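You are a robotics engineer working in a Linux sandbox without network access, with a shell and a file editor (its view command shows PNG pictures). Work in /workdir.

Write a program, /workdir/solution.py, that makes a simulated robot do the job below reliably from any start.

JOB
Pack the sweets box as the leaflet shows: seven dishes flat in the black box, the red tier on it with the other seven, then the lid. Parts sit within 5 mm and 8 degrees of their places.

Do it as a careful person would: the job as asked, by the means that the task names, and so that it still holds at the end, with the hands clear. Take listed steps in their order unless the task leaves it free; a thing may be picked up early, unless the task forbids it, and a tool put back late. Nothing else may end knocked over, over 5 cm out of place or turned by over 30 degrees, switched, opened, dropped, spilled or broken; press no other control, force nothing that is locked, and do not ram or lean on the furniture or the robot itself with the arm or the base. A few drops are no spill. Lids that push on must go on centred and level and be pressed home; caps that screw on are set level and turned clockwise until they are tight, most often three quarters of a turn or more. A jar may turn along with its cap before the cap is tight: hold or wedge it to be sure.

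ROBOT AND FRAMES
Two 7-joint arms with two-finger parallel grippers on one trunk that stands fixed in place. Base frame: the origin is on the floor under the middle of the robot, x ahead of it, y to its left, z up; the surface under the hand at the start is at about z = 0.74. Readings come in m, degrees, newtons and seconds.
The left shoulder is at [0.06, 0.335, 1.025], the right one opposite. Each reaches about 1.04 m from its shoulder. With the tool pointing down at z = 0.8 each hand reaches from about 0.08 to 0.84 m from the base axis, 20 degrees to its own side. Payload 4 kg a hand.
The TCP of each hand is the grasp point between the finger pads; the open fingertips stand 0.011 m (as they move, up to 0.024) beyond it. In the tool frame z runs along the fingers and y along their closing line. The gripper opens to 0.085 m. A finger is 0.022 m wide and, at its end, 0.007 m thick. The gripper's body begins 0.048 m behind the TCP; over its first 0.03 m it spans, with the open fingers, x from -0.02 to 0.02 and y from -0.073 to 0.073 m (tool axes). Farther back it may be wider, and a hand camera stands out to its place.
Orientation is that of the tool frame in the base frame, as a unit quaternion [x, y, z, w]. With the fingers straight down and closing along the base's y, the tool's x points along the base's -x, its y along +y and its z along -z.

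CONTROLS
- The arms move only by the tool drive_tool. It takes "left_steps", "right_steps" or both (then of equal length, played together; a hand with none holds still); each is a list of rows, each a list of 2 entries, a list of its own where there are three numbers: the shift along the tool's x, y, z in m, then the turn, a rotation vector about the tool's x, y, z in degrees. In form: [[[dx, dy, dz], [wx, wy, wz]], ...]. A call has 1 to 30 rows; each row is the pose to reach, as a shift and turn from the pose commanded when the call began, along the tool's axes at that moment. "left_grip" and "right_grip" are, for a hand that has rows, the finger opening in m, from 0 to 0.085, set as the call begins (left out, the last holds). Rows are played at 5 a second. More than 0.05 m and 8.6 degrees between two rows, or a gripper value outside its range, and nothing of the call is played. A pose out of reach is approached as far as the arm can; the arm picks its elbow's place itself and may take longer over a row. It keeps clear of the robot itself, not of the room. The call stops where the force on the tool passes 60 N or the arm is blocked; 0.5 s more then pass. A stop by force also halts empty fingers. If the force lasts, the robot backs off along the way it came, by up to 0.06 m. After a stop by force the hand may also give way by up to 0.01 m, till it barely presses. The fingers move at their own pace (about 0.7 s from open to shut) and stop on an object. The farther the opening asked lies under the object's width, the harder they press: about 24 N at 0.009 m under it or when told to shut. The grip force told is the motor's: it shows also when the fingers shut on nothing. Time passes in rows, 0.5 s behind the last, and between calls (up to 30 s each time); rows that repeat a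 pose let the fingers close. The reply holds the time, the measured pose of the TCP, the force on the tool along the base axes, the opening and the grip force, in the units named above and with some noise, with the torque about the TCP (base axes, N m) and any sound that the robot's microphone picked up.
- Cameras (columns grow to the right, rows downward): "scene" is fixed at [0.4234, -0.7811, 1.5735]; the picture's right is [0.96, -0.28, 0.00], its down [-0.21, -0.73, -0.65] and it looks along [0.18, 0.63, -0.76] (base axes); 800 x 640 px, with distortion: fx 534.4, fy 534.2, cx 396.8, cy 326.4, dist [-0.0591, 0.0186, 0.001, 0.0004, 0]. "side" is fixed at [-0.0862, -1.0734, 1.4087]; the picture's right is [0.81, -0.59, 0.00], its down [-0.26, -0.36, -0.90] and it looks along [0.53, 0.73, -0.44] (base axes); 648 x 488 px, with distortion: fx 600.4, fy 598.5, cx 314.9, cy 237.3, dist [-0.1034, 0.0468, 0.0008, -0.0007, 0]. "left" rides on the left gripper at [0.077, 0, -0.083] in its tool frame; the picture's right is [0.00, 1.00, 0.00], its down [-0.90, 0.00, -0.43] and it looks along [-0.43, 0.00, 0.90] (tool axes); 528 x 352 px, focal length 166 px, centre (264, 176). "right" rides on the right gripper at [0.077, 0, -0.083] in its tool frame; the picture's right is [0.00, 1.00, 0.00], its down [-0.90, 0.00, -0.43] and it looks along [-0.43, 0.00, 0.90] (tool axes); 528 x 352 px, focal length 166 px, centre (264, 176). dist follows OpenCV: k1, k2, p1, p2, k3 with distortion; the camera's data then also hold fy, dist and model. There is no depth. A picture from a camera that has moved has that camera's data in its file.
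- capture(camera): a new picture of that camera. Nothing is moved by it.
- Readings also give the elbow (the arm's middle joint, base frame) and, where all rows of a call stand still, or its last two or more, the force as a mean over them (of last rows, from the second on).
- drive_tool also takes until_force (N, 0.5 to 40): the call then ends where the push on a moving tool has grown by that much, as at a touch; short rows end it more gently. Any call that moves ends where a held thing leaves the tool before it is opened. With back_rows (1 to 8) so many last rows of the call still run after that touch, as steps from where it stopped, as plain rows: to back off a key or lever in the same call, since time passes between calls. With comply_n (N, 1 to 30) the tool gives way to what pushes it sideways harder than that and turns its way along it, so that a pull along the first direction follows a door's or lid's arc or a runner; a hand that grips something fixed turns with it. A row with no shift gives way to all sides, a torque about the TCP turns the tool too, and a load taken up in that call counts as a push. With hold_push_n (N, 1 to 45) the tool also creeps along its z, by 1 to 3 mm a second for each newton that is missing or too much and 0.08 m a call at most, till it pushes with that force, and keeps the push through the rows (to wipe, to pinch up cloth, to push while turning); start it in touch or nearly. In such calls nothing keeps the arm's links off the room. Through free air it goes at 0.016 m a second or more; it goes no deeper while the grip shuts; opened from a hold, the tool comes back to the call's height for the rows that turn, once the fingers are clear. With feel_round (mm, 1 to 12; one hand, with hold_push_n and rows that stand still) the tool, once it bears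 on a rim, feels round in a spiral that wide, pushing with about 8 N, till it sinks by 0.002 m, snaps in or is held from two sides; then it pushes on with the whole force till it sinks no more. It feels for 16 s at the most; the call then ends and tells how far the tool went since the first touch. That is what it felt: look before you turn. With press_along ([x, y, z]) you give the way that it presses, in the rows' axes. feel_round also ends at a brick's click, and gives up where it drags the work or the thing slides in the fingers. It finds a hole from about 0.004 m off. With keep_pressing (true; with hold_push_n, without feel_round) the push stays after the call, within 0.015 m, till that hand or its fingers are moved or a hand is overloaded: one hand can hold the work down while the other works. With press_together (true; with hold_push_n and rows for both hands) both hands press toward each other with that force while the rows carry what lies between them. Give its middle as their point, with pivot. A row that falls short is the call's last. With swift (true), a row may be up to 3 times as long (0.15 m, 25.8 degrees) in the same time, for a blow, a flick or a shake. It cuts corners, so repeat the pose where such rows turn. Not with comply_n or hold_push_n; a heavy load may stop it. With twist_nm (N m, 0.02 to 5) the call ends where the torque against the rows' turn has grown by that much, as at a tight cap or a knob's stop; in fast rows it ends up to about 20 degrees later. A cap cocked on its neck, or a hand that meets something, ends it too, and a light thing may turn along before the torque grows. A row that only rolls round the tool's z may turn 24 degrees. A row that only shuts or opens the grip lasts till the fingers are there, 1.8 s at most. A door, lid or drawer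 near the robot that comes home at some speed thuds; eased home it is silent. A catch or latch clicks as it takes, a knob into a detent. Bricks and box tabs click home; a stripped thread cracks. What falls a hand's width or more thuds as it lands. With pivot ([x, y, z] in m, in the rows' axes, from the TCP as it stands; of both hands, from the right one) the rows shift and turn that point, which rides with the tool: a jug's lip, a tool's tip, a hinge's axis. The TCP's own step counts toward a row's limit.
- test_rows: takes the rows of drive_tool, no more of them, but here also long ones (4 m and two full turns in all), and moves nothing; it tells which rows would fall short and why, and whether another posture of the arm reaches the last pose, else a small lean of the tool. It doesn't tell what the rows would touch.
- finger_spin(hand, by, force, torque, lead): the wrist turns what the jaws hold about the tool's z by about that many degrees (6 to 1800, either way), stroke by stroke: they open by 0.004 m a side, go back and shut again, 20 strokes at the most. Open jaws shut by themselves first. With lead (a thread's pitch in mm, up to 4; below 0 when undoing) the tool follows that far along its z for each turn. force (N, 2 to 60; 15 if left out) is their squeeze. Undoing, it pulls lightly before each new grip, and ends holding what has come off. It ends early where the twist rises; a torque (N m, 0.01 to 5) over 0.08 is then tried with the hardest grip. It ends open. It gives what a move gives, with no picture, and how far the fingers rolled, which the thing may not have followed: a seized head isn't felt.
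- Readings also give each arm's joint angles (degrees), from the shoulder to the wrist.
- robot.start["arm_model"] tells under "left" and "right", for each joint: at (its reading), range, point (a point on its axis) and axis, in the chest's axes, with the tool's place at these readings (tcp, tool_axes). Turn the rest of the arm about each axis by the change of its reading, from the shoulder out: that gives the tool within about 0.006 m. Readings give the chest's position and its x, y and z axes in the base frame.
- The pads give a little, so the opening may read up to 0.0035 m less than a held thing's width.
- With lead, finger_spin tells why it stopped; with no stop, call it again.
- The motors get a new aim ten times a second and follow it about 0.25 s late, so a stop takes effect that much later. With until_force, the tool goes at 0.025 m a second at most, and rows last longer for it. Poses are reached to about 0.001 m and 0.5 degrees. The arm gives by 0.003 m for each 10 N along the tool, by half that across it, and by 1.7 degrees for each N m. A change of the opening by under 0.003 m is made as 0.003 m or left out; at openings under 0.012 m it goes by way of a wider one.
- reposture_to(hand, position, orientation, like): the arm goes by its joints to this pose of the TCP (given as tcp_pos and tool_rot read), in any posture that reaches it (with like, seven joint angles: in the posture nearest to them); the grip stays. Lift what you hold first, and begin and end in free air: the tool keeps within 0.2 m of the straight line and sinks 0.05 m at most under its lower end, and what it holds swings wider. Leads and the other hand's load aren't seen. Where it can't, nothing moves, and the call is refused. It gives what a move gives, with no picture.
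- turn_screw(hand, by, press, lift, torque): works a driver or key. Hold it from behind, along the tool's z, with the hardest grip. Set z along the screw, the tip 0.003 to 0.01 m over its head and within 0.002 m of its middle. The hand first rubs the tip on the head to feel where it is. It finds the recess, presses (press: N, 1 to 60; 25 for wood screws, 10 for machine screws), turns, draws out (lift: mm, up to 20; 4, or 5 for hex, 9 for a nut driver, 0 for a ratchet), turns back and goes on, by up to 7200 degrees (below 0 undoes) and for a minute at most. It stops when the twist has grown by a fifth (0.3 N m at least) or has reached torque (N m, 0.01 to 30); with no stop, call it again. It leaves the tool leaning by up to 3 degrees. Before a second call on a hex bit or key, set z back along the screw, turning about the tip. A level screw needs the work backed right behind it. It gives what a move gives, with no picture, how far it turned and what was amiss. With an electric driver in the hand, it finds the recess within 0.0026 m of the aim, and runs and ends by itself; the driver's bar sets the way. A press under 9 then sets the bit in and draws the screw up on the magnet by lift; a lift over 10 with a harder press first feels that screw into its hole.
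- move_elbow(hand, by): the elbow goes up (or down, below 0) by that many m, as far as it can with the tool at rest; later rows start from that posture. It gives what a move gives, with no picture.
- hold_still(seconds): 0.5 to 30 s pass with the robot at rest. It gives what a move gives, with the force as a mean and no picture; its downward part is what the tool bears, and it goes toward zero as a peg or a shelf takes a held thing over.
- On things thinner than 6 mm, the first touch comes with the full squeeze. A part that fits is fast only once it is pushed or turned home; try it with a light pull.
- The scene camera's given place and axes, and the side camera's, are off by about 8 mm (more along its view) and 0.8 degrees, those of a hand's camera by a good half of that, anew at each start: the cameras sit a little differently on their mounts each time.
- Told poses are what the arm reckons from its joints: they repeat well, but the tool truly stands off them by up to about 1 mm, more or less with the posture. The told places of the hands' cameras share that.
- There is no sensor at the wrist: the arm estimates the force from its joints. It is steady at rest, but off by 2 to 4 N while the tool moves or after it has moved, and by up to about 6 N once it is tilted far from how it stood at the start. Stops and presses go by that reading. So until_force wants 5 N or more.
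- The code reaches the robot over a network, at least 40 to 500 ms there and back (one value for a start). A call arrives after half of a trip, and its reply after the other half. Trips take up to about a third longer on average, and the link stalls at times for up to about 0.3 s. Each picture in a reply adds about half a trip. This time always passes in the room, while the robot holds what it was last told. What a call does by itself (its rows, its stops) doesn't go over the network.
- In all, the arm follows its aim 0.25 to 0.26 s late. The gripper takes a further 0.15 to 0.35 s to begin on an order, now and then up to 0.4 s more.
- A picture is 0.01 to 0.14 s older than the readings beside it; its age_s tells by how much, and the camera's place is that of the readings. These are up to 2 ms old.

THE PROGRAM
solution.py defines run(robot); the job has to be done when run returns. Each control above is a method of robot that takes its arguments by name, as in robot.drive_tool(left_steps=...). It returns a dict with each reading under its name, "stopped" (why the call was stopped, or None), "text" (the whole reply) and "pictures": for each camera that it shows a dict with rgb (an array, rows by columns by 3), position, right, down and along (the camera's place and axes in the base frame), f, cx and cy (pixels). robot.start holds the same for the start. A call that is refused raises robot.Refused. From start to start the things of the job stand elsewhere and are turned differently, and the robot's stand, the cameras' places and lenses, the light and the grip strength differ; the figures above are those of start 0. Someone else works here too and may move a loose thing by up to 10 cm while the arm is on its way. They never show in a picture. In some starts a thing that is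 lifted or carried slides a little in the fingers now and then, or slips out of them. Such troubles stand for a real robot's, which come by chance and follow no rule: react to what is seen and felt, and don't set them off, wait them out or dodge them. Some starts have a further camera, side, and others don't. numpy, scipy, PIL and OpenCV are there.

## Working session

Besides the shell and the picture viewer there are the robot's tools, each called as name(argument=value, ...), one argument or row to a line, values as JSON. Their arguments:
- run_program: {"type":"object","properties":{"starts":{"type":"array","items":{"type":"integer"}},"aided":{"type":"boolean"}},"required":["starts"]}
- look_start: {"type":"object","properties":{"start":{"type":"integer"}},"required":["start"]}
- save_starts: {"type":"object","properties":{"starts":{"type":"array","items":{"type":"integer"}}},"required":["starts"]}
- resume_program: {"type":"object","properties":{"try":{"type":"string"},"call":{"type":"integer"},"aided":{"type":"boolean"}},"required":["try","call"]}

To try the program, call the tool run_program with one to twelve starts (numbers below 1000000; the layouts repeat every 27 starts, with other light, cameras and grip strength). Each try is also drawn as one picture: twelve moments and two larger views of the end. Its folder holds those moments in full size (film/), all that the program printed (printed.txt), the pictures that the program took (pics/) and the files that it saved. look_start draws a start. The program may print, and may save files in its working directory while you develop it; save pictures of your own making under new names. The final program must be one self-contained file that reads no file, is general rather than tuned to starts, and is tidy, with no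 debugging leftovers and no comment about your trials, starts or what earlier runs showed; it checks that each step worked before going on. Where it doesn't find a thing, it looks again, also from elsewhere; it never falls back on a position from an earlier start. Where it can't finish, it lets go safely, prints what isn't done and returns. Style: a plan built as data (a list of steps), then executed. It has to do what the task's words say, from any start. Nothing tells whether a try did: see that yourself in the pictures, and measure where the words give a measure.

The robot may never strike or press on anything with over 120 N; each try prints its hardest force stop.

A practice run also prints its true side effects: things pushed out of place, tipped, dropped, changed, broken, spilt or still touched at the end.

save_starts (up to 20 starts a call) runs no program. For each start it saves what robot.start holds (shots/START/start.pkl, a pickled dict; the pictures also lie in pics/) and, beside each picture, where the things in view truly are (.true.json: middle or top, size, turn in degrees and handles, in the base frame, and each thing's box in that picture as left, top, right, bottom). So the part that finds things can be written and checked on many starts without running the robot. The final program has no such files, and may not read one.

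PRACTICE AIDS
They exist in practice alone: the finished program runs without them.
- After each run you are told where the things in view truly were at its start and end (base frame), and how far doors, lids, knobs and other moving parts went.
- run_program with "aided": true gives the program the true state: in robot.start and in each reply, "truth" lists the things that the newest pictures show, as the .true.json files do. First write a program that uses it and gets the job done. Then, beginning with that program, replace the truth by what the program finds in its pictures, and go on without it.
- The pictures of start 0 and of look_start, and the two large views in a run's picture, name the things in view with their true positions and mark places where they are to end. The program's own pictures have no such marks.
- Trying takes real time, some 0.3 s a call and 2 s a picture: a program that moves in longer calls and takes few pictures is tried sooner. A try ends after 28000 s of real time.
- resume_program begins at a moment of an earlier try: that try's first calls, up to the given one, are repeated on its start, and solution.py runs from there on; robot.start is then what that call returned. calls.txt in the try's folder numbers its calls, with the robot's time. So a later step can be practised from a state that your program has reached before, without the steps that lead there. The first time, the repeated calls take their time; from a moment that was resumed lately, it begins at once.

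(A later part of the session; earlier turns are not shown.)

```bash
cd /workdir && cat dev/p4_scene.py dev/p5_moves.py
```

```text
# ---------------------------------------------------------------- finding the parts

@dataclass
class Sighting:
    part: Part
    fit: Fit
    view: View

    @property
    def merit(self):
        return self.fit.weight - 0.5 * self.fit.count


def sightings(view, shapes, base, around, within, others=()):
    """Everything in one picture that looks like one of these shapes standing at the base height."""
    found, overhead = [], functools.cache(lambda z: Overhead(view, around, within, z))
    for shape in shapes:
        for pose in propose(overhead, shape, base, 4):
            part = Part(shape, pose)
            search([view], part, obstacles(others), 0.003, 4)
            prior = RESTING if view.mount.known else spread(50, 5, 0.5, 50)
            fit = adjust([view], {part: (part.pose, prior)}, [part, *others], widths=(2, 1))[part]
            if fit.share > 0.48 and fit.count >= 0.2 * len(shape.points):
                found.append(Sighting(part, fit, view))
    return found


def alike(first, second, distance, angle):
    """Whether two parts are of one kind and stand at about the same place."""
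    return (first.shape is second.shape and np.linalg.norm((first.pose - second.pose)[:3, 3]) < distance
            and abs(wrap(yaw_of(first.pose) - yaw_of(second.pose), first.shape.period)) < angle)


def rough_in(mount, seen):
    """Set the camera's mount so that sightings of the same part agree, and put them on the table accordingly."""
    pixels = [one.view.project(apply(one.part.pose, UP * one.part.shape.top))[0] for one in seen]
    pairs = np.array([(a, b) for a, b in itertools.combinations(range(len(seen)), 2)
                      if seen[a].view is not seen[b].view and alike(seen[a].part, seen[b].part, 0.04, 4)], int)

    def places(step):
        mount.pose = nudged(np.eye(4), MOUNT_SPREAD @ step)
        return np.array([one.view.hit(pixel, TABLE + one.part.shape.top)[:2] for one, pixel in zip(seen, pixels)])

    def misses(step):
        return np.r_[np.diff(places(step)[pairs], axis=1).ravel() / 0.002, step]

    step = np.zeros(6)
    for loss in ("soft_l1", "cauchy") if len(pairs) else ():
        step = least_squares(misses, step, loss=loss).x
    for one, place in zip(seen, places(step)):
        one.part.pose = flat(*place, TABLE, yaw_of(one.part.pose))


def overlap(first, second):
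    """How deep two parts would stand in one another."""
    depths = [0]
    for one, other in ((first, second), (second, first)):
        pose = inverse(one.pose) @ other.pose
        depths += [solid.plan_depth(apply(pose, other.shape.points)).max() for solid in one.shape.solids
                   if min(solid.high, pose[2, 3] + other.shape.top) - max(solid.low, pose[2, 3]) > 0.004]
    return max(depths)


def in_the_way(part, other):
    """Whether a part keeps the other from coming straight down to its pose."""
    corners = part.corners()
    return corners[:, 2].max() > other.pose[2, 3] + 0.002 and gap(footprint(corners), footprint(other.corners())) < -0.002


def has_room(part, others):
    return all(overlap(part, other) < 0.006 and not alike(part, other, 0.02, 360) for other in others)


def weigh(views, seen, others):
    """Fit each distinct sighting to all the pictures."""
    weighed = []
    for one in sorted(seen, key=lambda one: -one.merit):
        if has_room(one.part, others) and not any(alike(one.part, done.part, 0.006, 5) for done in weighed):
            part = Part(one.part.shape, one.part.pose)
            search(views, part, obstacles(others), 0.003, 3)
            fit = adjust(views, {part: (part.pose, RESTING)}, [part, *others])[part]
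            weighed.append(Sighting(part, fit, one.view))
    return weighed


def choose(seen, wanted, others, least=0.56):
    """Give the wanted parts the poses of the best sightings that leave room for one another and for the others."""
    chosen = []
    for one in sorted(seen, key=lambda one: -one.merit * (1 if one.part.shape.dish else 2)):
        part = next((part for part in wanted if part.shape is one.part.shape and part.pose is None), None)
        taken = [other for other in (*wanted, *others) if other.pose is not None]
        if part and one.fit.share > least and has_room(one.part, taken):
            part.pose = one.part.pose
            chosen.append(part)
    return chosen


def calibrate(mount, views):
    """Work out how the camera sits from pictures all round the parts; returns the parts that they show.

    The plainest sightings give a first mount, with which the other parts are then sought.
    """
    parts, found = all_parts(), []
    for first in (True, False):
        shapes = [shape for shape in SHAPES.values() if any(part.shape is shape and part.pose is None for part in parts)]
        seen = [one for view in views for one in sightings(view, shapes, TABLE, view.middle, 0.24, found)]
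        if first:
            seen = [one for one in seen if one.fit.share > 0.73 and one.fit.count > 0.35 * len(one.part.shape.points)]
            rough_in(mount, seen)
            mount.known = True
        found += choose(weigh(views, seen, found), parts, [], 0.45 if first else 0.56)
        priors = {part: (flat(*part.pose[:2, 3], TABLE, yaw_of(part.pose)), RESTING) for part in found}
        fits = adjust(views, priors, found, [mount], (3, 2, 1.2, 0.8) if first else (1.2, 0.8))
        for part in found:
            part.pose = part.pose if fits[part].share > 0.56 else None
        found = [part for part in found if part.pose is not None]
    return [Sighting(part, fits[part], None) for part in found]


FALLEN = 20
KNOB_PLAY = [([1.5, 0.5, 0.4], [0.3, 0.4, 4]), ([3, 0.6, 3], [1.2, 4, 4])]
WALL_PLAY = [([1.5, 0.5, 0.4], [2, 0.4, 0.3]), ([3, 0.6, 3], [2.5, 4, 0.5])]


class Scene:
    """Where all the parts are, kept up to date from each new picture."""

    def __init__(self):
        self.parts = all_parts()
        self.box, self.tier, self.lid = self.parts[:3]
        self.held = None

    def known(self, but=None):
        return [part for part in self.parts if part.pose is not None and part is not but]

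    def covered(self, part):
        """Whether a part belongs to a tray that has been closed."""
        tray = part.tray if part.shape.dish else part
        return tray is not None and any(other.tray is tray for other in (self.tier, self.lid))

    def rest(self, part):
        """The level pose in which the part would rest where it is: on the table, in a tray or on one."""
        z = TABLE
        for tray in (self.box, self.tier):
            if tray.pose is not None and tray is not part and tray is not self.held and part is not self.box:
                local = apply(inverse(tray.pose), part.pose[:3, 3])
                if np.abs(local[:2]).max() < BOX_HALF - BOX_WALL and local[2] > -0.005:
                    above = BOX_FLOOR - BOX_HEIGHT if part.shape.dish else -FOOT
                    z = max(z, self.rest(tray)[2, 3] + tray.shape.top + above)
        return flat(*part.pose[:2, 3], z, yaw_of(part.pose))

    def resting(self, part):
        """Whether all corners of the part are down on what bears it."""
        heights = apply(part.pose, at_height(part.shape.outline, 0))[:, 2] - self.rest(part)[2, 3]
        return heights.max() < (0.005 if part.shape.dish else 0.0035)

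    def bring_along(self, part, before):
        """Move the rest of a stack the way that one of its trays has moved."""
        def root(one):
            return root(one.tray) if one.tray else one

        if not part.shape.dish:
            change = flat(*part.pose[:2, 3], 0, yaw_of(part.pose)) @ inverse(flat(*before[:2, 3], 0, yaw_of(before)))
            for other in self.known(part):
                if root(other) is root(part):
                    other.pose = change @ other.pose

    def track(self, view, part):
        """Measure a standing part anew; returns the fit if the picture shows the part.

        The part counts as moved only where another pose fits clearly better than the old one.
        """
        before, level = part.pose, self.resting(part)
        expected, height, lean = (self.rest(part), 0.6, 0.2) if level else (before, 3, 3)
        part.pose = expected
        prior = spread(1.2, height, lean, np.degrees(0.0012 / part.shape.radius))
        trials = [(adjust([view], {part: (expected, prior)}, self.parts)[part], part.pose)]
        if trials[0][0].share < 0.85:
            part.pose = expected
            search([view], part, obstacles(self.parts, part), 0.008, 5)
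            trials.append((adjust([view], {part: (expected, spread(4, height, lean, 4))}, self.parts)[part], part.pose))
        if max(fit.share for fit, _ in trials) < 0.62 and level and not (part.shape.dish and part.tray):
            trials += self.moved(view, part, expected)

        def credit(trial):
            return trial[0].share - 0.12 * ramp(np.linalg.norm((trial[1] - expected)[:3, 3]), 0.002, 0.004)

        fit, part.pose = max([trials[0], *(trial for trial in trials if trial[0].sharp)], key=credit)
        if fit.share < 0.45:
            part.pose = before
            return None
        self.bring_along(part, before)
        return fit

    def moved(self, view, part, expected):
        """Fits and poses of free places near the expected one where the picture shows a part of this kind."""
        others = [other for other in self.known(part) if not self.covered(other) and other.tray is not part]
        seen = sightings(view, [part.shape], expected[2, 3], expected[:3, 3], 0.125, others)
        return [(one.fit, nearest(part.turns(one.part.pose), expected)) for one in seen
                if one.fit.share > 0.6 and one.merit > 8 and has_room(one.part, others)]

    def observe(self, view, but=None):
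        """Measure all standing parts that the picture shows well; returns their fits."""
        fits = {}
        for part in self.known(self.held or but):
            near = np.linalg.norm((part.pose - view.pose)[:2, 3]) < 0.1 + part.shape.radius
            if near and tilt_of(part.pose) < FALLEN and not self.covered(part):
                if len(Evidence(view, part, obstacles(self.parts, part), 1).index) > max(30, 0.15 * len(part.shape.points)):
                    fits[part] = self.track(view, part)
        return {part: fit for part, fit in fits.items() if fit}

    def gauge(self, views, part, expected, likely, possible):
        """Measure a part that is likely to be near the expected pose but may be farther off; returns the fit."""
        trials = []
        for prior, credit in ((likely, 1.1), (possible, 1.0)):
            part.pose = expected
            explore(views, part, obstacles(self.parts, part), expected, prior)
            fit = adjust(views, {part: (expected, prior)}, self.parts)[part]
            trials.append((credit * fit.share, fit, part.pose))
        print('      gauge', *['%.2f %d %s' % (f.share, f.count, show(p, expected)) for _, f, p in trials])  # DBG
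        _, fit, part.pose = max(trials, key=lambda trial: trial[0])
        if fit.share < 0.42:
            part.pose = expected
            return None
        return fit

    def gauge_held(self, view):
        """Measure how the held part sits between the pads, which let it slide and turn only in some ways."""
        part, up = self.held, self.held.pose[:3, 2]
        along = unit(np.cross(view.tool[:3, 1], up))
        pads = frame(apply(view.tool, 0.015 * UP), np.column_stack([along, np.cross(up, along), up]))
        priors = [spread_about(pads, part.pose[:3, 3], *play) for play in (WALL_PLAY if part.name in PLACES else KNOB_PLAY)]
        self.gauge([view], part, part.pose, *priors)

    def recover(self, view):
        """Seek the lost parts in a picture: standing on the table or in an open tray."""
        self.observe(view)
        lost = [part for part in self.parts if part.pose is None]
        seen = sightings(view, {part.shape for part in lost}, TABLE, view.middle, 0.24, self.known())
        for tray in (self.box, self.tier):
            if tray.pose is not None and not self.covered(tray):
                floor = self.rest(tray)[2, 3] + tray.shape.top + BOX_FLOOR - BOX_HEIGHT
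                seen += sightings(view, {part.shape for part in lost if part.shape.dish}, floor, tray.pose[:3, 3],
                                  BOX_HALF, self.known())
        for part in choose([one for one in seen if one.merit > 12], lost, self.known()):
            self.take_back(part)

    def take_back(self, part):
        """Count a part that has been found again as turned least against how it stood before."""
        if part.last is not None:
            part.pose = nearest(part.turns(part.pose), part.last)
            self.bring_along(part, part.last)

    def settle(self, views, part, around):
        """Measure a part that lies anyhow near a point; it is lost if the pictures do not show it there."""
        guesses, trials = [] if part.pose is None else [part.pose], [(0, None)]
        part.lose()
        pose, share = locate(views, part.shape, obstacles(self.parts), around, 0.04)
        print('   settle', part.name, 'tilt %.0f share %.2f' % (tilt_of(pose), share), np.round(Part(part.shape, pose).middle, 3))  # DBG
        if share > (0.42 if part.name == "white" else 0.48):
            guesses.append(pose)
            trials += [(share, pose)] if part.shape.dish and tilt_of(pose) >= 45 else []
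        for part.pose in (guess for guess in guesses if tilt_of(guess) < 45):
            fit = adjust(views, {part: (part.pose, spread(3, 3, 4, 3))}, self.parts, widths=(2.5, 1.5, 0.8))[part]
            if fit.share > 0.5 and not any(alike(part, other, 0.02, 360) for other in self.known(part)):
                trials.append((fit.share, part.pose))
            print('   settle refined tilt %.1f share %.2f' % (tilt_of(part.pose), fit.share), np.round(part.middle, 3))  # DBG
        part.pose = max(trials, key=lambda trial: trial[0])[1]
        if part.pose is not None:
            self.take_back(part)


def nearest(poses, reference):
    """The pose that is turned least against the reference."""
    return min(poses, key=lambda pose: abs(wrap(yaw_of(pose) - yaw_of(reference))))


# ---------------------------------------------------------------- choosing a grasp

TILTS = (-10, 0, 8, 15, 21, 27, 33)
FINGER_HALF, LEAST_ROOM, HEADROOM = 0.011, 0.0025, 0.012


@functools.cache
def grasps(shape, tilts=TILTS):
    """Tool poses in the part's frame that hold it by its knob or by the middle of a wall, and a cost for each."""
    poses, costs = [], []
    for tilt in tilts:
        lean = np.radians(tilt)
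        if shape.name in PLACES:
            ahead, height = 0.013 * np.tan(lean), shape.top - 0.026
            spots = [(rot_z(wall) @ [BOX_HALF - BOX_WALL / 2, 0, 0], wall + way)
                     for wall in range(0, 360, 90) for way in (90, -90)]
        else:
            ahead = 0.008 * np.sin(lean)
            height = shape.top + (0.004 if shape.name == "lid" or abs(tilt) > 35 else 0.002) + FINGER_HALF * abs(np.sin(lean))
            spots = [(np.zeros(3), yaw) for yaw in np.arange(0, 360, 7.5)]
        for spot, yaw in spots:
            tip = aimed(spot + rot_z(yaw) @ [ahead, 0, height], yaw, tilt)
            poses.append(tip @ frame([0, 0, -fingertip(shape.handle)]))
            costs.append((tilt / 20) ** 2 + (tilt < 0))
    return np.array(poses), np.array(costs)


@functools.cache
def hand_points(opening):
    solids = [*gripper_solids(opening), (np.eye(4), CAMERA_BODY), (np.eye(4), WRIST_BODY)]
    return np.vstack([apply(pose, solid.skin(0.005)) for pose, solid in solids]).astype(np.float32)


def room(tools, opening, solids):
    """For each tool pose, how much room the open hand has from the table and from the solids that reach up to it."""
    points = hand_points(opening)
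    heights = tools[:, 2, :3].astype(np.float32) @ points.T + tools[:, 2, 3:].astype(np.float32)
    least = np.minimum(heights.min(1).astype(float) - TABLE + 0.003, 0.012)
    solids = [(pose, solid, apply(pose, solid.corners)) for pose, solid in solids]
    solids = [(pose, solid, corners) for pose, solid, corners in solids if corners[:, 2].max() > heights.min() - 0.0005
              and np.linalg.norm(pose[:2, 3] - tools[:, :2, 3], axis=1).min() < 0.27]
    if solids:
        which, point = np.nonzero(heights < max(corners[:, 2].max() for _, _, corners in solids) + 0.01)
        low = np.einsum("nij,nj->in", tools[which, :3, :3], points[point]) + tools[which, :3, 3].T
        for pose, solid, corners in solids:
            near = np.flatnonzero(np.all((low > corners.min(0)[:, None] - 0.012) & (low < corners.max(0)[:, None] + 0.012), 0))
            np.minimum.at(least, which[near], -solid.depth(apply(inverse(pose), low[:, near].T)))
    return least


def tightness(gaps):
    """The cost of having only so much room."""
    return np.where(gaps > LEAST_ROOM, (np.maximum(0.011 - gaps, 0) / 0.0035) ** 2, np.inf)


def crowding(part, pose, others):
    """For each grasp, the cost of how near the hand comes to the other parts while the part is at this pose."""
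    return tightness(room(pose @ grasps(part.shape)[0], part.shape.opening, obstacles(others, part)))


def skyline(parts, but=None):
    """The height of the tallest part."""
    return max([TABLE + FOOT + BOX_HEIGHT] + [apply(pose, solid.corners)[:, 2].max() for pose, solid in obstacles(parts, but)])


def lifted(pose, z):
    return shifted(pose, UP * max(z - pose[2, 3], 0))


def aloft(shape, pose, z):
    """The pose raised till the part is above this height, with room to swing level."""
    return lifted(pose, z - 1.4 * (shape.outline @ pose[2, :2]).min())


def effort(arm, shape, holds, source, target, z):
    """For each grasp, the arm's strain in carrying a part from the source to the target at this height."""
    first, last = aloft(shape, source, z) @ holds, aloft(shape, target, z) @ holds
    (_, bearing_first, roll_first), (_, bearing_last, roll_last) = arm.wrist(first), arm.wrist(last)
    spin = np.radians(bearing_last + roll_last - bearing_first - roll_first)
    spin = np.radians(wrap(yaw_of(target) - yaw_of(source) - np.degrees(spin))) + spin
    worst, shares = np.zeros(len(holds)), np.linspace(0, 1, 9)[1:-1]
    unturned = flat(0, 0, 0, yaw_of(source) - yaw_of(target)) @ target
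    for share, pose in zip(shares, glide(source, unturned, 0, shares)):
        between = first + share * (last - first)
        between[:, :3, :3] = Rotation.from_rotvec(np.outer(share * spin, UP)).as_matrix() @ (pose @ holds)[:, :3, :3]
        worst = np.maximum(worst, arm.strain(between))
    ends = [np.maximum(arm.strain(high), arm.strain(pose @ holds)) for high, pose in ((first, source), (last, target))]
    return 0.6 * ends[0] + ends[1] + 0.2 * worst + 0.15 * np.abs(spin)


@dataclass
class Move:
    """One pick and place; a move that is not final only brings the part to a handier spot on the table."""
    cost: float
    arm: Arm
    part: Part
    grasp: np.ndarray
    target: np.ndarray
    final: bool = True
    vantages: list = field(default_factory=list)


def best_move(arms, part, source, targets, costs, z):
    """The cheapest way from the source to one of the targets, given each arm's cost and each grasp's at each target."""
    holds, leaning = grasps(part.shape)
    moves = []
    for arm, fee in arms.items():
        for target, cost in zip(targets, costs):
            total = fee + leaning + cost + effort(arm, part.shape, holds, source, target, z)
            moves.append(Move(total.min(), arm, part, holds[total.argmin()], target))
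    return min(moves, key=lambda move: move.cost)


def free_poses(part, others, spots):
    """Upright poses on these spots of the table that keep the part well clear of the others."""
    taken = [footprint(other.corners()) for other in others if other is not part and other.pose is not None]
    for spot in spots:
        near = [polygon for polygon in taken if cv2.pointPolygonTest(polygon, tuple(spot), True) > -part.shape.radius - 0.012]
        for yaw in np.arange(0, part.shape.period - 1, 45):
            pose = flat(*spot, TABLE, yaw_of(part.pose) + yaw)
            if all(gap(part.shape.outline @ pose[:2, :2].T + spot, polygon) > 0.012 for polygon in near):
                yield pose


def plan_landing(arm, part, grasp, parts, spots):
    """The handiest move to a free spot nearby with this grasp.

    Where the hand cannot lean far enough for the part to be level, the part lands on an edge, to tip onto its foot.
    """
    lean, widest = np.arcsin(grasp[2, 0]), np.radians(WIDEST_LEAN - 2)
    on_edge = frame([0, 0, 0], turn((np.clip(lean, -widest, widest) - lean) * grasp[:3, 1]))
    on_edge[2, 3] -= apply(on_edge, at_height(part.shape.outline, 0))[:, 2].min()
    spots, z = sorted(spots, key=lambda spot: np.linalg.norm(spot - part.pose[:2, 3])), skyline(parts, part) + HEADROOM
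    poses = [turned @ on_edge for pose in itertools.islice(free_poses(part, parts, spots), 60) for turned in part.turns(pose)]
    moves = [Move(effort(arm, part.shape, grasp[None], part.pose, pose, z)[0] + 8 * np.linalg.norm((pose - part.pose)[:2, 3]),
                  arm, part, grasp, pose, False) for pose in poses[:150]]
    for move in sorted(moves, key=lambda move: move.cost):
        if move.cost < np.inf and room((move.target @ grasp)[None], part.shape.opening, obstacles(parts, part))[0] > 0.01:
            return move
    return None


def plan_move(arms, candidates, target, parts, spots):
    """How to bring one of the candidates to the target: straight there or, if that is awkward, by way of a spot."""
    targets = candidates[0].turns(target)
    moves = []
    for part in candidates:
        z = skyline(parts, part) + HEADROOM
        at_source, at_targets = crowding(part, part.pose, parts), [crowding(part, pose, parts) for pose in targets]
        turning = [2 * (not part.shape.dish) * (abs(wrap(yaw_of(pose) - yaw_of(part.pose))) > 50) for pose in targets]
        direct = best_move(arms, part, part.pose, targets, [at_source + a + b for a, b in zip(at_targets, turning)], z)
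        moves.append((direct, at_source, at_targets, z))
    best, at_source, at_targets, z = min(moves, key=lambda move: (move[0].cost, move[1].min()))
    if best.cost < 8:
        return best
    part, relays = best.part, []
    for pose in itertools.islice(free_poses(part, parts, spots), 120):
        onward = best_move(dict.fromkeys(arms, 0), part, pose, targets, at_targets, z).cost
        if onward < np.inf:
            relays.append((onward + best_move(arms, part, part.pose, [pose], [at_source], z).cost, len(relays), pose))
    for least, _, pose in sorted(relays)[:12]:
        if least + 4 < best.cost:
            at_spot = crowding(part, pose, parts)
            move = best_move(arms, part, part.pose, [pose], [at_source + at_spot], z)
            move.final = False
            move.cost += 4 + best_move(dict.fromkeys(arms, 0), part, pose, targets, [at_spot + a for a in at_targets], z).cost
            best = min(best, move, key=lambda move: move.cost)
    return best


def table_spots(parts, centre):
    """Points of the table that lie among the parts, nearest to the centre first."""
    hull = footprint([part.middle for part in parts])
    grid = centre + 0.035 * np.array(list(itertools.product(range(-12, 13), repeat=2)))
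    inside = [spot for spot in grid if cv2.pointPolygonTest(hull, tuple(spot), False) >= 0]
    return sorted(inside, key=lambda spot: np.linalg.norm(spot - centre))
```

```bash
cd /workdir && cat dev/p6_job.py
```

```text
# ---------------------------------------------------------------- the job

SURVEY = [(0.55, 0.36, 0.95, -90, 0), (0.50, 0.05, 0.95, -45, 0), (0.68, 0.02, 0.95, 20, 25), (0.70, 0.38, 0.95, 0, 20),
          (0.50, 0.30, 0.90, 15, 10), (0.58, 0.47, 0.95, 80, 0), (0.55, 0.10, 0.88, 120, 0)]
LOOKOUTS = [(0.40, 0.58, 0.98, 45, 5), (0.60, 0.60, 0.98, 30, 15), (0.76, 0.40, 0.98, 0, 28), (0.72, 0.08, 0.98, 25, 28),
            (0.56, 0.32, 0.98, 0, 10), (0.56, 0.02, 0.98, 30, 10), (0.42, 0.34, 0.98, -60, 0), (0.42, 0.05, 0.98, -40, 0)]
OVERLOOKS, OVERLOOK_COSTS = map(np.array, zip(*(
    (aimed(rot_z(yaw) @ [-back, aside, 0], yaw, tilt), tilt / 24 + 25 * back + 20 * abs(aside))
    for yaw in range(0, 360, 30) for tilt in (0, 12, 24, 36) for back in (0.045, 0.09, 0.14) for aside in (0, -0.06, 0.06))))
LEAFLET_YAW, NARROW, ATTEMPTS = -90, 0.02, 16


@dataclass(eq=False)
class Step:
    """One step of the plan: the action and, for a part to be put in, its kind, its tray and its place there."""
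    action: str
    kind: str = None
    tray: str = None
    place: np.ndarray = None
    part: Part = None

    def __str__(self):
        if self.action == "put":
            return f"put the {self.kind} dish into the {self.tray}" if SHAPES[self.kind].dish else f"put on the {self.kind}"
        return f"{self.action} the {self.tray or 'table'}"


def make_plan():
    def fill(tray):
        return [*(Step("put", kind, tray, place) for kind, place in PLACES[tray]), Step("inspect", tray=tray)]

    def close(tray, cover):
        return Step("put", cover, tray, flat(0, 0, SHAPES[tray].top - FOOT, 0))

    return [Step("survey"), *fill("box"), close("box", "tier"), *fill("tier"), close("tier", "lid")]


class Packer:
    """Carries out the steps of the plan."""

    def __init__(self, robot, plan):
        self.plan, self.scene = plan, Scene()
        self.arms = [Arm(robot, name) for name in ("right", "left")]
        self.arm, self.spots = None, []

    # ---- getting about

    def fees(self):
        """What it costs to use each arm."""
        return {arm: 0.7 * (arm is not self.arm) for arm in self.arms}

    def above(self, tool):
        """The tool pose raised till the empty hand passes over all parts, also over one that has gone astray."""
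        astray = any(part.pose is None and part.last is not None for part in self.scene.parts)
        return lifted(tool, skyline(self.scene.parts) + 0.045 + 0.05 * astray)

    def withdraw(self):
        self.arm.rise(self.above(self.arm.aim)[2, 3])

    def travel(self, arm, tool, opening=None):
        """Take an empty hand to a pose above the parts; the other arm waits aside."""
        if self.arm is not None and self.arm is not arm:
            self.arm.park()
        self.arm = arm
        if arm.awry:
            arm.park()
        self.withdraw()
        arm.go(self.above(tool), opening=opening)

    def looks(self, places, opening=None):
        """Pictures from those of the places, each an arm and a tool pose, that can be reached."""
        for arm, tool in places:
            with attempt("look"):
                self.travel(arm, tool, opening)
                yield arm.look()

    def overlooks(self, point, height, count):
        """Places that look down on a point from different sides, the handiest first."""
        tools = frame(self.above(frame(point + height * UP))[:3, 3]) @ OVERLOOKS
        costs = np.array([OVERLOOK_COSTS + arm.strain(tools) + 4 * fee for arm, fee in self.fees().items()])
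        chosen = []
        while len(chosen) < count and costs.min() < np.inf:
            arm, best = np.unravel_index(costs.argmin(), costs.shape)
            chosen.append((self.arms[arm], tools[best]))
            across = tools[best, :3, 1]
            costs[:, (tools[:, :3, 1] @ across > 0.3) & (np.abs((tools - tools[best])[:, :3, 3] @ across) < 0.055)] = np.inf
            costs[:, tools[:, :3, 1] @ across > 0.3] += 2
        return chosen

    def around(self, part, count):
        """Pictures of a part from one side after another."""
        return self.looks(self.overlooks(apply(part.pose, UP * part.shape.top), 0.06, count))

    # ---- finding

    def survey(self, _):
        scene, seen = self.scene, []
        for arm in self.arms[::-1]:
            arm.park()
        for arm in self.arms:
            seen += calibrate(arm.mount, list(self.looks([(arm, arm.station(*station)) for station in SURVEY], NARROW)))
        choose(seen, scene.parts, [])
        for part in scene.parts:
            self.find(part)
        scene.box.pose = nearest(scene.box.turns(scene.box.pose), flat(0, 0, 0, LEAFLET_YAW))
        self.spots = table_spots(scene.parts, scene.box.pose[:2, 3])

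    def find(self, part):
        """Look from one place after another, first near where the part was, until its pose is known."""
        if part.pose is None and part.last is not None:
            point = np.r_[part.last[:2, 3], TABLE]
            self.seek(part, self.overlooks(point, 0.15, 3), point)
        for arm, station in itertools.product(sorted(self.arms, key=self.fees().get), LOOKOUTS):
            if part.pose is None:
                self.seek(part, [(arm, arm.station(*station))])
        if part.pose is None:
            raise Trouble(f"the {part.name} part is nowhere to be seen")

    def seek(self, part, places, point=None):
        """Look for a lost part from these places: standing upright or else lying anyhow."""
        views = []
        for view in self.looks(places, NARROW):
            views.append(view)
            self.scene.recover(view)
            if part.pose is not None:
                print('   found', part.name, 'call', len(self.arm.robot.log), part.last is not None and show(part.pose, part.last))  # DBG
                if part.shape.dish and part.last is not None:
                    self.examine(part, part.middle)
            if part.pose is not None:
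                return
        if views and part.last is not None and part is not self.scene.box:
            point = views[0].middle if point is None else point
            pose, share = locate(views, part.shape, obstacles(self.scene.parts), np.r_[point[:2], TABLE + 0.025], 0.26)
            print('   locate', part.name, 'tilt %.0f share %.2f' % (tilt_of(pose), share), np.round(pose[:3, 3], 3), 'call', len(self.arm.robot.log))  # DBG
            if share > 0.36:
                self.examine(part, Part(part.shape, pose).middle)

    def examine(self, part, point):
        """Measure a part that lies anyhow near a point, from close by; if it is not there, it is lost."""
        views = list(self.looks(self.overlooks(point, 0.08, 3), NARROW))
        if views:
            self.scene.settle(views, part, point)
        for view in views:
            self.scene.observe(view, but=part)

    def review(self, part):
        """Measure a part anew, from other sides if need be."""
        for view in self.around(part, 2 if tilt_of(part.pose) < FALLEN else 0):
            fit = self.scene.observe(view).get(part)
            if fit and fit.sharp and fit.share > 0.55:
                return
        if part.shape.dish:
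            self.examine(part, part.middle)
        else:
            part.lose()

    # ---- picking and placing

    def reach(self, tools):
        """Feel the way to one tool pose after another."""
        for tool in tools:
            if self.arm.creep(tool, 7) and np.linalg.norm((self.arm.pose - tool)[:3, 3]) > 0.003:
                raise Trouble("the fingers met something on their way")

    def pick(self, move):
        """Look at the part once more, then take it from above."""
        part, planned = move.part, move.part.pose
        self.travel(move.arm, part.pose @ move.grasp, part.shape.opening)
        if part not in self.scene.observe(move.arm.look()):
            self.review(part)
            if part.pose is None:
                raise Trouble("it is no longer where it was")
        change = difference(part.pose, planned)
        print('   pick off', show(part.pose, planned))  # DBG
        if np.linalg.norm(change[:3]) > 0.012 or np.linalg.norm(change[3:]) > 0.1:
            raise Trouble("it has been moved")
        self.take(move, [part.pose @ move.grasp])

    def take(self, move, tools):
        """Go through the tool poses with the fingers as wide as there is room for, grip the part and lift it."""
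        part = move.part
        spare = room(np.array(tools), part.shape.opening, obstacles(self.scene.parts, part)).min()
        if spare < 0.0015:
            raise Trouble("the fingers have no room")
        self.travel(move.arm, tools[0], part.shape.opening + max(spare - 0.003, 0))
        self.reach(tools)
        move.arm.grip(0)
        self.check_grip(move.arm, part)
        self.scene.held, part.tray = part, None
        self.lift(move)

    def check_grip(self, arm, part):
        if not arm.holds(part):
            raise Trouble("the fingers do not hold it")

    def carry(self, move, pose, pace=0.028):
        try:
            move.arm.go(pose @ move.grasp, move.grasp, pace)
        finally:
            move.part.pose = move.arm.pose @ inverse(move.grasp)
        self.check_grip(move.arm, move.part)

    def aloft(self, part, pose):
        """The pose raised till the held part passes over all others."""
        return aloft(part.shape, pose, skyline(self.scene.parts, part) + HEADROOM)

    def lift(self, move):
        self.carry(move, self.aloft(move.part, move.part.pose), 0.015)

    def vantage(self, move, tray):
        """A new place to hold the part so that the camera sees past it to far walls of the tray that run both ways."""
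        hover = self.aloft(move.part, move.target)
        best = (-np.inf, hover)
        for far, way in [(0, 0), *itertools.product((0.035, 0.06, 0.085, 0.115, 0.15), range(0, 360, 30))]:
            pose = shifted(hover, far * rot_z(way)[0])
            if (move.arm.strain(pose @ move.grasp) < np.inf
                    and all(np.linalg.norm((pose - other)[:3, 3]) > 0.04 for other in move.vantages)):
                shown = Evidence(move.arm.view.moved(pose @ move.grasp), tray, Part(move.part.shape, pose).solids(), 1)
                ways = tray.shape.tangents[shown.index[shown.facing & (tray.shape.edges[shown.index] == INNER)], :2]
                best = max(best, (min(*np.abs(ways).sum(0), 18) - 60 * far, pose), key=lambda trial: trial[0])
        move.vantages.append(best[1])
        return best[1]

    def line_up(self, move, step):
        """Bring the held part over its target and correct both its grasp and the target from a picture."""
        arm, part, scene = move.arm, move.part, self.scene
        tray = step and getattr(scene, step.tray)
        for _ in range(4):
            self.carry(move, self.vantage(move, tray) if tray else self.aloft(part, move.target))
            view, before = arm.look(), move.target @ move.grasp
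            scene.gauge_held(view)
            move.grasp = inverse(part.pose) @ arm.pose
            fits = scene.observe(view)
            if tray and not (tray in fits and fits[tray].sharp):
                print('   tray not seen')  # DBG
                continue
            if tray:
                move.target = nearest(part.turns(scene.rest(tray) @ step.place), move.target)
            tool = move.target @ move.grasp
            change = difference(tool, before)
            print('   target off', show(tool, before), tray and '%.2f %d %s' % (fits[tray].share, fits[tray].count, np.round(fits[tray].sigmas[[0, 1, 5]] * [1e3, 1e3, 57.3], 2)))  # DBG
            if np.linalg.norm(change[:3]) < 0.006 and np.linalg.norm(change[3:]) < 0.05:
                break
            if arm.strain(tool) == np.inf and np.linalg.norm(change[:3]) > 0.012:
                raise Trouble("its place is now out of reach")
        else:
            raise Trouble("it cannot be lined up with its place")
        if room(tool[None], part.shape.handle + 0.006, obstacles(scene.parts, part))[0] < 0.0003:
            raise Trouble("the hand has no room at its place")
        self.carry(move, self.aloft(part, move.target))

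    def lower(self, move):
        """Lower the held part and ease it past light rubbing; returns whether it has come down."""
        arm, goal = move.arm, shifted(move.target, -0.001 * UP) @ move.grasp
        touched = arm.creep(goal, 7)
        short = arm.pose[2, 3] - goal[2, 3]
        print('   down', touched, show(arm.pose, goal), 'call', len(arm.robot.log))  # DBG
        if touched and short < 0.013 and arm.holds(move.part):
            arm.play(2 * [shifted(goal, UP * max(short - 0.006, 0))])
            print('   pressed', show(arm.pose, goal), arm.robot.log[-1][2][arm.name + '_contact_force'])  # DBG
            arm.play([arm.pose])
        move.part.pose = arm.pose @ inverse(move.grasp)
        self.check_grip(arm, move.part)
        return short < 0.013

    def release(self, move):
        move.arm.grip(move.part.shape.opening)
        move.part.pose, self.scene.held = move.target, None
        self.withdraw()

    def fit_in(self, move, step):
        """Lower the held part into its place, let go and look at it."""
        part, scene = move.part, self.scene
        for _ in range(3):
            self.line_up(move, step)
            if self.lower(move):
                break
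            self.lift(move)
        else:
            raise Trouble("it does not go down into its place")
        self.release(move)
        views = [move.arm.look()]
        scene.observe(views[0], but=part)
        views += self.around(part, 0 if part.shape.dish else 2)
        if not scene.gauge(views, part, move.target, spread(2, 0.6, 0.2, 2.5), spread(4, 5, 0.3 / part.shape.radius, 5)):
            raise Trouble("it cannot be seen where it was set down")
        print('   after', show(part.pose, move.target))  # DBG

    def land(self, move):
        """Stand the held part on its spot of the table and see where it comes to rest."""
        self.line_up(move, None)
        move.arm.creep(shifted(move.target, -0.002 * UP) @ move.grasp, 7)
        self.release(move)
        move.part.pose = self.scene.rest(move.part)
        self.review(move.part)

    def seated(self, step):
        """Whether the step's part lies flat at its place."""
        part, tray = step.part, getattr(self.scene, step.tray)
        if part is None or part.pose is None or tray.pose is None:
            return False
        place = nearest(part.turns(tray.pose @ step.place), part.pose)
        return (self.scene.resting(part) and np.linalg.norm((part.pose - place)[:3, 3]) < 0.0035
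                and abs(wrap(yaw_of(part.pose) - yaw_of(place))) < 5)

    def let_go(self, move):
        """Get the hand empty and clear after a move has gone wrong, and see where the part is."""
        arm, part, scene = move.arm, move.part, self.scene
        for _ in range(3):
            aside = scene.held and arm.holds(part) and plan_landing(arm, part, move.grasp, scene.parts, self.spots)
            if aside:
                with attempt(f"set the {part.name} part aside"):
                    self.lift(aside)
                    self.land(aside)
                    return
        if scene.held:
            if arm.width > 0.002:
                arm.creep(shifted(arm.aim, UP * (TABLE - part.pose[2, 3])), 7)
            part.lose()
            scene.held = None
        if arm is self.arm:
            arm.grip(min(max(part.shape.opening, arm.width + 0.006), 0.085))
            self.withdraw()
        if part.pose is not None and part.shape.dish:
            self.examine(part, part.middle)
        elif part.pose is not None:
            self.review(part)

    @contextlib.contextmanager
    def handling(self, move):
        """Whatever goes wrong within, the hand is empty afterwards."""
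        try:
            yield
        except Trouble as trouble:
            print(f"move the {move.part.name} part: {trouble}")
            self.let_go(move)

    def clear(self, part):
        """Stand a part that has fallen or is in the way on a free spot, or roll it toward upright."""
        scene = self.scene
        move = plan_righting(self.fees(), part, scene.parts, self.spots)
        if move:
            print('clear', part.name, move.arm.name, 'tilt %.0f rel %.0f' % (tilt_of(part.pose), np.degrees(np.arcsin(move.grasp[2, 0]))), 'call', len(move.arm.robot.log))  # DBG
            tool = part.pose @ move.grasp
            with self.handling(move):
                self.take(move, [backed(tool), tool])
                self.land(move)
            return
        push = plan_push(self.fees(), part, scene.parts, self.spots) if part.shape.dish else None
        with attempt(f"stand the {part.name} part up"):
            if not push:
                raise Trouble("the hands cannot get at it")
            print('push', part.name, push.arm.name, 'shove' if push.opening > 0.02 else 'roll', 'tilt %.0f cost %.1f' % (tilt_of(part.pose), push.cost), np.round(1000 * (push.tools[-1] - push.tools[0])[:3, 3]), np.round(push.tools[0][:2, 2], 2), 'call', len(push.arm.robot.log))  # DBG
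            self.travel(push.arm, push.tools[0], push.opening)
            self.reach(push.tools[:1])
            push.arm.play(push.tools[1:], until_force=9)
        part.lose()

    def hindrance(self, step, target):
        """A part that lies fallen or in the way of the step's target, if there is one."""
        placed = [other.part for other in self.plan if other.action == "put" and self.seated(other)]
        ghost = Part(SHAPES[step.kind], target)
        return next((part for part in sorted(self.scene.known(), key=lambda part: -part.middle[2])
                     if tilt_of(part.pose) >= FALLEN
                     or part.shape.dish and part not in (step.part, *placed) and in_the_way(part, ghost)), None)

    def advance(self, step):
        """Do the next thing that brings the step's part nearer to its place."""
        scene, tray = self.scene, getattr(self.scene, step.tray)
        target = scene.rest(tray) @ step.place
        hindrance = self.hindrance(step, target)
        if hindrance:
            self.clear(hindrance)
            return
        taken = [other.part for other in self.plan]
        candidates = [step.part] if step.part else [part for part in scene.parts if part.name == step.kind and part not in taken]
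        move = plan_move(self.fees(), candidates, target, scene.parts, self.spots)
        if move.cost == np.inf:
            self.clear(move.part)
            return
        print(step, move.arm.name, move.final, round(move.cost, 1), 'tilt', round(np.degrees(np.arcsin(move.grasp[2, 0]))), 'call', len(move.arm.robot.log))  # DBG
        with self.handling(move):
            self.pick(move)
            step.part = move.part
            if move.final:
                self.fit_in(move, step)
            else:
                self.land(move)
        if move.vantages and not self.seated(step):
            self.review(tray)

    def put(self, step):
        for _ in range(ATTEMPTS):
            for part in self.scene.parts:
                self.find(part)
            if self.seated(step):
                step.part.tray = getattr(self.scene, step.tray)
                return
            with attempt(step):
                self.advance(step)
        raise Trouble("all attempts failed")

    def inspect(self, step):
        """Look at all the dishes in the tray and put right those that are off their places."""
        scene, tray = self.scene, getattr(self.scene, step.tray)
        steps = [other for other in self.plan if other.action == "put" and other.tray == step.tray and SHAPES[other.kind].dish]
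        for _ in range(3):
            unseen = {other.part for other in steps}
            for view in self.around(tray, 4):
                fits = scene.observe(view)
                unseen -= {part for part, fit in fits.items() if fit.share > 0.55}
                print('   inspect', *['%s %.2f %s' % (o.kind, fits[o.part].share if o.part in fits else 0, show(o.part.pose, nearest(o.part.turns(tray.pose @ o.place), o.part.pose))) for o in steps], sep='\n      ')  # DBG
                if not unseen:
                    break
            for part in unseen:
                part.tray = None
                part.lose()
            if all(self.seated(other) for other in steps):
                return
            for other in steps:
                self.put(other)
        raise Trouble("the dishes do not stay at their places")


def run(robot):
    plan = make_plan()
    packer = Packer(robot, plan)
    for number, step in enumerate(plan):
        try:
            getattr(packer, step.action)(step)
        except Trouble as trouble:
            print(f"{step}: {trouble}\nNot done: {'; '.join(map(str, plan[number:]))}")
            break
    else:
        print("The box is packed.")
    with attempt("take the hand away"):
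        (packer.arm or packer.arms[0]).park()
```

```bash
cd /workdir && cat dev/p5z_rescue.py dev/debug.py dev/x_slip.py dev/x_rescue.py
```

```text
# ---------------------------------------------------------------- standing a fallen part up

STEEP_TILTS, RUN_IN = (-74, -63, -52, -35, -15, 0, 15, 30, 42, 52, 63, 74), 0.04


def backed(tools):
    """The tool poses drawn back along the fingers."""
    return tools @ frame([0, 0, -RUN_IN])


def steep_grasps(arms, part, parts):
    """The cost, arm and grasp of each way to take a fallen part by its handle, cheapest first."""
    holds, leaning = grasps(part.shape, STEEP_TILTS)
    tools, solids, options = part.pose @ holds, obstacles(parts, part), []
    for arm, fee in arms.items():
        costs = fee + 0.3 * leaning + (tools[:, 2, 1] / 0.25) ** 2 + arm.strain(tools) + arm.strain(backed(tools))
        able = costs < np.inf
        if able.any():
            gaps = np.minimum(*(room(poses, part.shape.opening, solids) for poses in (tools[able], backed(tools[able]))))
            options += [(cost, arm, hold) for cost, hold in zip(costs[able] + tightness(gaps), holds[able]) if cost < np.inf]
    return sorted(options, key=lambda option: option[0])


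def plan_righting(arms, part, parts, spots):
    """A move that takes a fallen part by its handle and stands it on the table, if there is one."""
    moves = (plan_landing(arm, part, grasp, parts, spots) for _, arm, grasp in steep_grasps(arms, part, parts)[:25])
    return next(filter(None, moves), None)


@dataclass
class Push:
    """A stroke of the fingers against a dish, and the dish as it should lie afterwards."""
    cost: float
    tools: np.ndarray
    opening: float
    after: Part
    arm: Arm = None


def pushes(cost, path, way, lean, depth, opening, after):
    """The pushes whose fingers' front edges pass along the path so far above their tips."""
    for side, bank in itertools.product((1, -1), (0, -26, 26)):
        tool = (frame([0, 0, 0], turn(np.radians(bank) * way)) @ aimed([0, 0, 0], heading(side * way), side * lean)
                @ frame([-side * FINGER_HALF, 0, depth - fingertip(opening)]))
        floor = TABLE + 0.005 - (hand_points(opening) @ tool[2, :3]).min()
        yield Push(cost + abs(bank) / 13, np.array([lifted(shifted(tool, point), floor) for point in path]), opening, after)


def rolls(part):
    """Pushes that lift the high edge of a fallen dish till it tips over its low edge, toward upright."""
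    shape, tilt = part.shape, tilt_of(part.pose)
    corners, rim = apply(part.pose, shape.solids[0].corners), apply(part.pose, shape.points[shape.edges == OUTER])
    best_lean, depth = np.clip(tilt - 115, -25, 25), np.interp(tilt, [100, 135], [0.008, 0.016])
    for off in range(-180, 180, 30) if tilt > 168 else range(-30, 31, 15):
        way, axis = rot_z(heading(-part.pose[:2, 2]) + off).T[:2]
        pivot = corners[np.argmin(corners @ (UP - 0.15 * way))]
        rates = rim @ (UP - way) - 0.25 * np.abs((rim - part.middle) @ axis)
        touch, lever = rim[rates > rates.max() - 0.003].mean(0), part.middle - pivot
        tipping = np.degrees(np.arctan2(-lever @ way, lever @ UP))
        angle = np.radians(tipping + 18)
        path = [touch - 0.014 * way] + [pivot + turn(share * angle * axis) @ (touch - pivot) + (0.002 + 0.008 * share) * way
                                        for share in np.linspace(0, 1, 5)]
        fall = np.radians(tilt - 90 * (tilt > 110))
        after = Part(shape, frame(pivot, turn(fall * axis)) @ shifted(part.pose, -pivot))
        for extra, share in ((0, 1), (2, 0.4), (2, 1.5)):
            cost = extra + (off / 15) ** 2 * (tilt <= 168) + 40 * (tilt < 110 and tipping > 40)
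            yield from pushes(cost, path, way, share * best_lean, depth, 0.012 * (tilt > 110), after)


def shoves(part):
    """Pushes that slide a fallen dish along the table."""
    corners = part.corners()
    centre = np.r_[part.middle[:2], corners[:, 2].min() + 0.012]
    for yaw, far in itertools.product(range(0, 360, 20), (0.04, 0.08, 0.13)):
        way = rot_z(yaw)[:, 0]
        after = Part(part.shape, shifted(part.pose, far * way))
        for extra, lean in ((0, 0), (1, 20), (2, -20), (4, -38)):
            rear = ((corners - centre) @ way + np.tan(np.radians(min(lean, 0))) * np.maximum(corners[:, 2] - centre[2], 0)).min()
            path = centre + np.outer(rear + np.linspace(-0.012, far + 0.01, 6), way)
            yield from pushes(4 + 20 * far + extra, path, way, lean, 0, 0.028, after)


def priced(options, arms, part, others, spots):
    """For each outcome the cheapest of the pushes that an arm can make; none drives the dish off the known table."""
    table, solids, low = footprint(spots), obstacles(others), part.corners()[:, 2].min()
    tall = [(footprint(points), 3 if other.shape.dish else 9) for other in others
            for points in (apply(other.pose, solid.corners) for solid in other.shape.solids)
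            if points[:, 2].max() > low + 0.005 and np.linalg.norm(other.middle - part.middle) < 0.35]
    edge = min(cv2.pointPolygonTest(table, tuple(part.middle[:2]), True) - 0.005, -0.03)
    for after, group in itertools.groupby(options, lambda push: push.after):
        if cv2.pointPolygonTest(table, tuple(after.middle[:2]), True) < edge:
            continue
        swept, group, best = footprint([part.middle, *after.corners()]), list(group), None
        bumps = sum(fee for polygon, fee in tall if gap(swept, polygon) < -0.002)
        tools = np.array([[*push.tools, lifted(push.tools[0], TABLE + 0.17)] for push in group])
        bids = [(push.cost + bumps + fee + strain, push, arm) for arm, fee in arms.items()
                for push, strain in zip(group, arm.strain(tools).max(1))]
        for cost, push, arm in sorted(bids, key=lambda bid: bid[0]):
            if cost < (best.cost if best else np.inf):
                cost += tightness(room(push.tools, push.opening, solids).min())
            if cost < (best.cost if best else np.inf):
                best = replace(push, cost=cost, arm=arm)
        if best:
            yield best


def plan_push(arms, part, parts, spots):
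    """The best way to roll a fallen dish, or to shove it to where it can be taken or rolled, if there is one."""
    others = [other for other in parts if other is not part and other.pose is not None]

    def rolling(dish):
        return list(priced(rolls(dish), arms, dish, others, spots)) if tilt_of(dish.pose) >= FALLEN else []

    options = rolling(part)
    for push in sorted(priced(shoves(part), arms, part, others, spots), key=lambda push: push.cost):
        if all(push.cost < option.cost for option in options):
            remote = min(abs(np.linalg.norm((push.after.middle - arm.shoulder)[:2]) - 0.55) for arm in arms)
            push.cost += min([roll.cost for roll in rolling(push.after)] + [15 + 100 * remote]
                             + [cost + 2 for cost, _, _ in steep_grasps(arms, push.after, others)[:1]])
            options.append(push)
    return min(options, key=lambda push: push.cost, default=None)

# ---- development only: record every call
import pickle, time, traceback
def show(a,b): return ' '.join('%.1f'%x for x in difference(a,b)*[1e3,1e3,1e3,57.3,57.3,57.3]).join('[]')
class Recorder:
    def __init__(s, robot):
        s._r=robot; s.start=robot.start; s.Refused=robot.Refused; s.log=[('start',{},s._pack(robot.start))]
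    def _pack(s, r):
        r=dict(r); r['pictures']={k:{**v,'rgb':cv2.imencode('.png',v['rgb'])[1]} for k,v in (r.get('pictures') or {}).items() if k in('left','right')}
        return r
    def __getattr__(s, name):
        def call(**kw):
            try: r=getattr(s._r,name)(**kw)
            except s.Refused as e:
                s.log.append((name,kw,{'refused':str(e)})); raise
            s.log.append((name,kw,s._pack(r))); return r
        return call
_S={'shots':{}}; _P=[]; _open=[]
def _snap():
    sc=_P[0].scene; ix=lambda p: None if p is None else sc.parts.index(p)
    return dict(parts=[(p.name,None if p.pose is None else p.pose.copy(),ix(p.tray)) for p in sc.parts],held=ix(sc.held))
def _hook():
    oi,ol,op=Packer.__init__,Arm.look,Arm.play
    def close():
        while _open: _S['shots'][_open.pop()]['after']=_snap()
    def init(s,*a): oi(s,*a); _P.append(s)
    def look(s):
        close(); b=_snap(); v=ol(s); k=len(s.robot.log)-1; _S['shots'][k]=dict(hand=s.name,tool=s.pose,width=s.width,before=b,after=b); _open.append(k); return v
    def play(s,*a,**k): close(); return op(s,*a,**k)
    Packer.__init__,Arm.look,Arm.play=init,look,play
_run=run
def run(robot):
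    _hook(); rec=Recorder(robot); t=time.process_time()
    try: _run(rec)
    except Exception: print(traceback.format_exc())
    finally:
        print('cpu',round(time.process_time()-t),'calls',len(rec.log),'pictures',sum(l[0]=='capture' for l in rec.log))
        pickle.dump(rec.log,open('log.pkl','wb')); pickle.dump({**_S,'mounts':{a.name:a.mount.pose for a in _P[0].arms},'spots':_P[0].spots},open('states.pkl','wb'))
import builtins
def print(*a, **k):
    builtins.print(*a, **k, file=open('debug.txt','a'))
    t=str(a[0]) if a else ''
    if len(a)==1 and not t.startswith(' ') or t.strip().split(' ')[0] in ('cpu','INJECTED','clear','push','locate'): builtins.print(*a, **k)


# ---- development only: let things slip out of the fingers
P_SLIP, KINDS, MAX_TILT, MAX_SLIPS = 0.3, (0.0148,), 55, 5
class Slippy:
    def __init__(s, robot):
        s.r=robot; s.rng=np.random.default_rng(int(robot.start['pictures']['left']['rgb'].sum())); s.left=None; s.n=0
    def __getattr__(s, name): return getattr(s.r, name)
    def drive_tool(s, **kw):
        h='left' if 'left_steps' in kw else 'right'; rows=kw[h+'_steps']; g=kw.get(h+'_grip'); D=s.r.drive_tool; still=[[[0,0,0],[0,0,0]]]
        if g is not None:
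            r=D(**kw); s.left=None
            if g==0 and s.n<MAX_SLIPS and any(abs(r[h+'_width']-k)<0.003 for k in KINDS) and s.rng.random()<P_SLIP:
                s.left=int(s.rng.integers(6,26)); s.z=r[h+'_tcp_pos'][2]
            return r
        if s.left is None or 'until_force' in kw: return D(**kw)
        if s.left>=len(rows): s.left-=len(rows); return D(**kw)
        r=D(**{h+'_steps':rows[:s.left+1]}); s.left=None
        if r['stopped']: return r
        s.n+=1; w=r[h+'_width']; R=Rotation.from_quat(r[h+'_tool_rot']).as_matrix(); v=np.zeros(3); up=np.zeros(3)
        if r[h+'_tcp_pos'][2]>s.z+0.05 and 0.01<w<0.02:
            for _ in range(30):
                a=s.rng.uniform(0,6.28); t=np.radians(s.rng.uniform(0.45,1)*MAX_TILT)*np.array([np.cos(a),np.sin(a),0]); G=turn(t)@R
                if G[2,0]>-0.4 and G[2,2]<-0.62 and G[0,2]>-0.35: v=R.T@t; up=R.T@UP*0.025; break
        line=lambda p,v:[[(p*k/7).tolist(),np.degrees(v*k/7).tolist()] for k in range(1,8)]
        if v.any(): D(**{h+'_steps':line(up,v)})
        D(**{h+'_steps':still,h+'_grip':w+0.015}); r=D(**{h+'_steps':still,h+'_grip':0})
        if v.any(): r=D(**{h+'_steps':line(-turn(v).T@up,-v)})
        print('INJECTED slip, tilt %.0f'%np.degrees(np.linalg.norm(v)),'call',len(s.r.log))
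        return {**r,'stopped':'stopped (the thing left the tool)'}
_job=run
def run(robot): _job(Slippy(robot))


def run(robot):
    plan=make_plan(); P=Packer(robot,plan); sc=P.scene
    P.survey(None)
    rng=np.random.default_rng(int(abs(sc.box.pose[0,3])*1e7))
    def drop(step):
        tray=getattr(sc,step.tray)
        cand=[p for p in sc.known() if p.name==step.kind]; cand=[cand[rng.integers(len(cand))]]
        move=plan_move(P.fees(),cand,sc.rest(tray)@step.place,sc.parts,P.spots)
        arm,part=move.arm,move.part
        if move.cost==np.inf: return
        with P.handling(move): P.pick(move)
        if not sc.held: return
        share=rng.choice([0,0,rng.uniform(0.1,0.6)])
        goal=shifted(arm.aim,np.r_[share*(move.target-part.pose)[:2,3],0.02])
        for _ in range(20):
            a=rng.uniform(0,6.28); g=nudged(goal@inverse(move.grasp),np.r_[0,0,0,np.radians(rng.uniform(40,60))*np.array([np.cos(a),np.sin(a),0])])@move.grasp
            if np.linalg.norm(arm.wrist(g)[0])<0.72 and g[2,0]>-0.4 and g[2,2]<-0.6 and g[0,2]>-0.35: goal=g; break
        with attempt('tilt'): arm.go(goal)
        part.pose=arm.pose@inverse(move.grasp); part.lose(); sc.held=None
        arm.grip(0.03); arm.grip(0.02); print('DROP %s call %d'%(part.name,len(robot.log)))
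        for n in range(7):
            for p in sc.parts: P.find(p)
            fallen=[p for p in sc.parts if tilt_of(p.pose)>=FALLEN]
            if not fallen: break
            P.clear(fallen[0])
        print('RESULT %s %s after %d'%(part.name,'FAILED' if fallen else 'up',n))
        return fallen
    for k in (3,4,5,6,9,10,11,14,16,12,13,16,6):
        with attempt(plan[k]):
            if k==9: P.put(plan[k])
            elif drop(plan[k]): break
```

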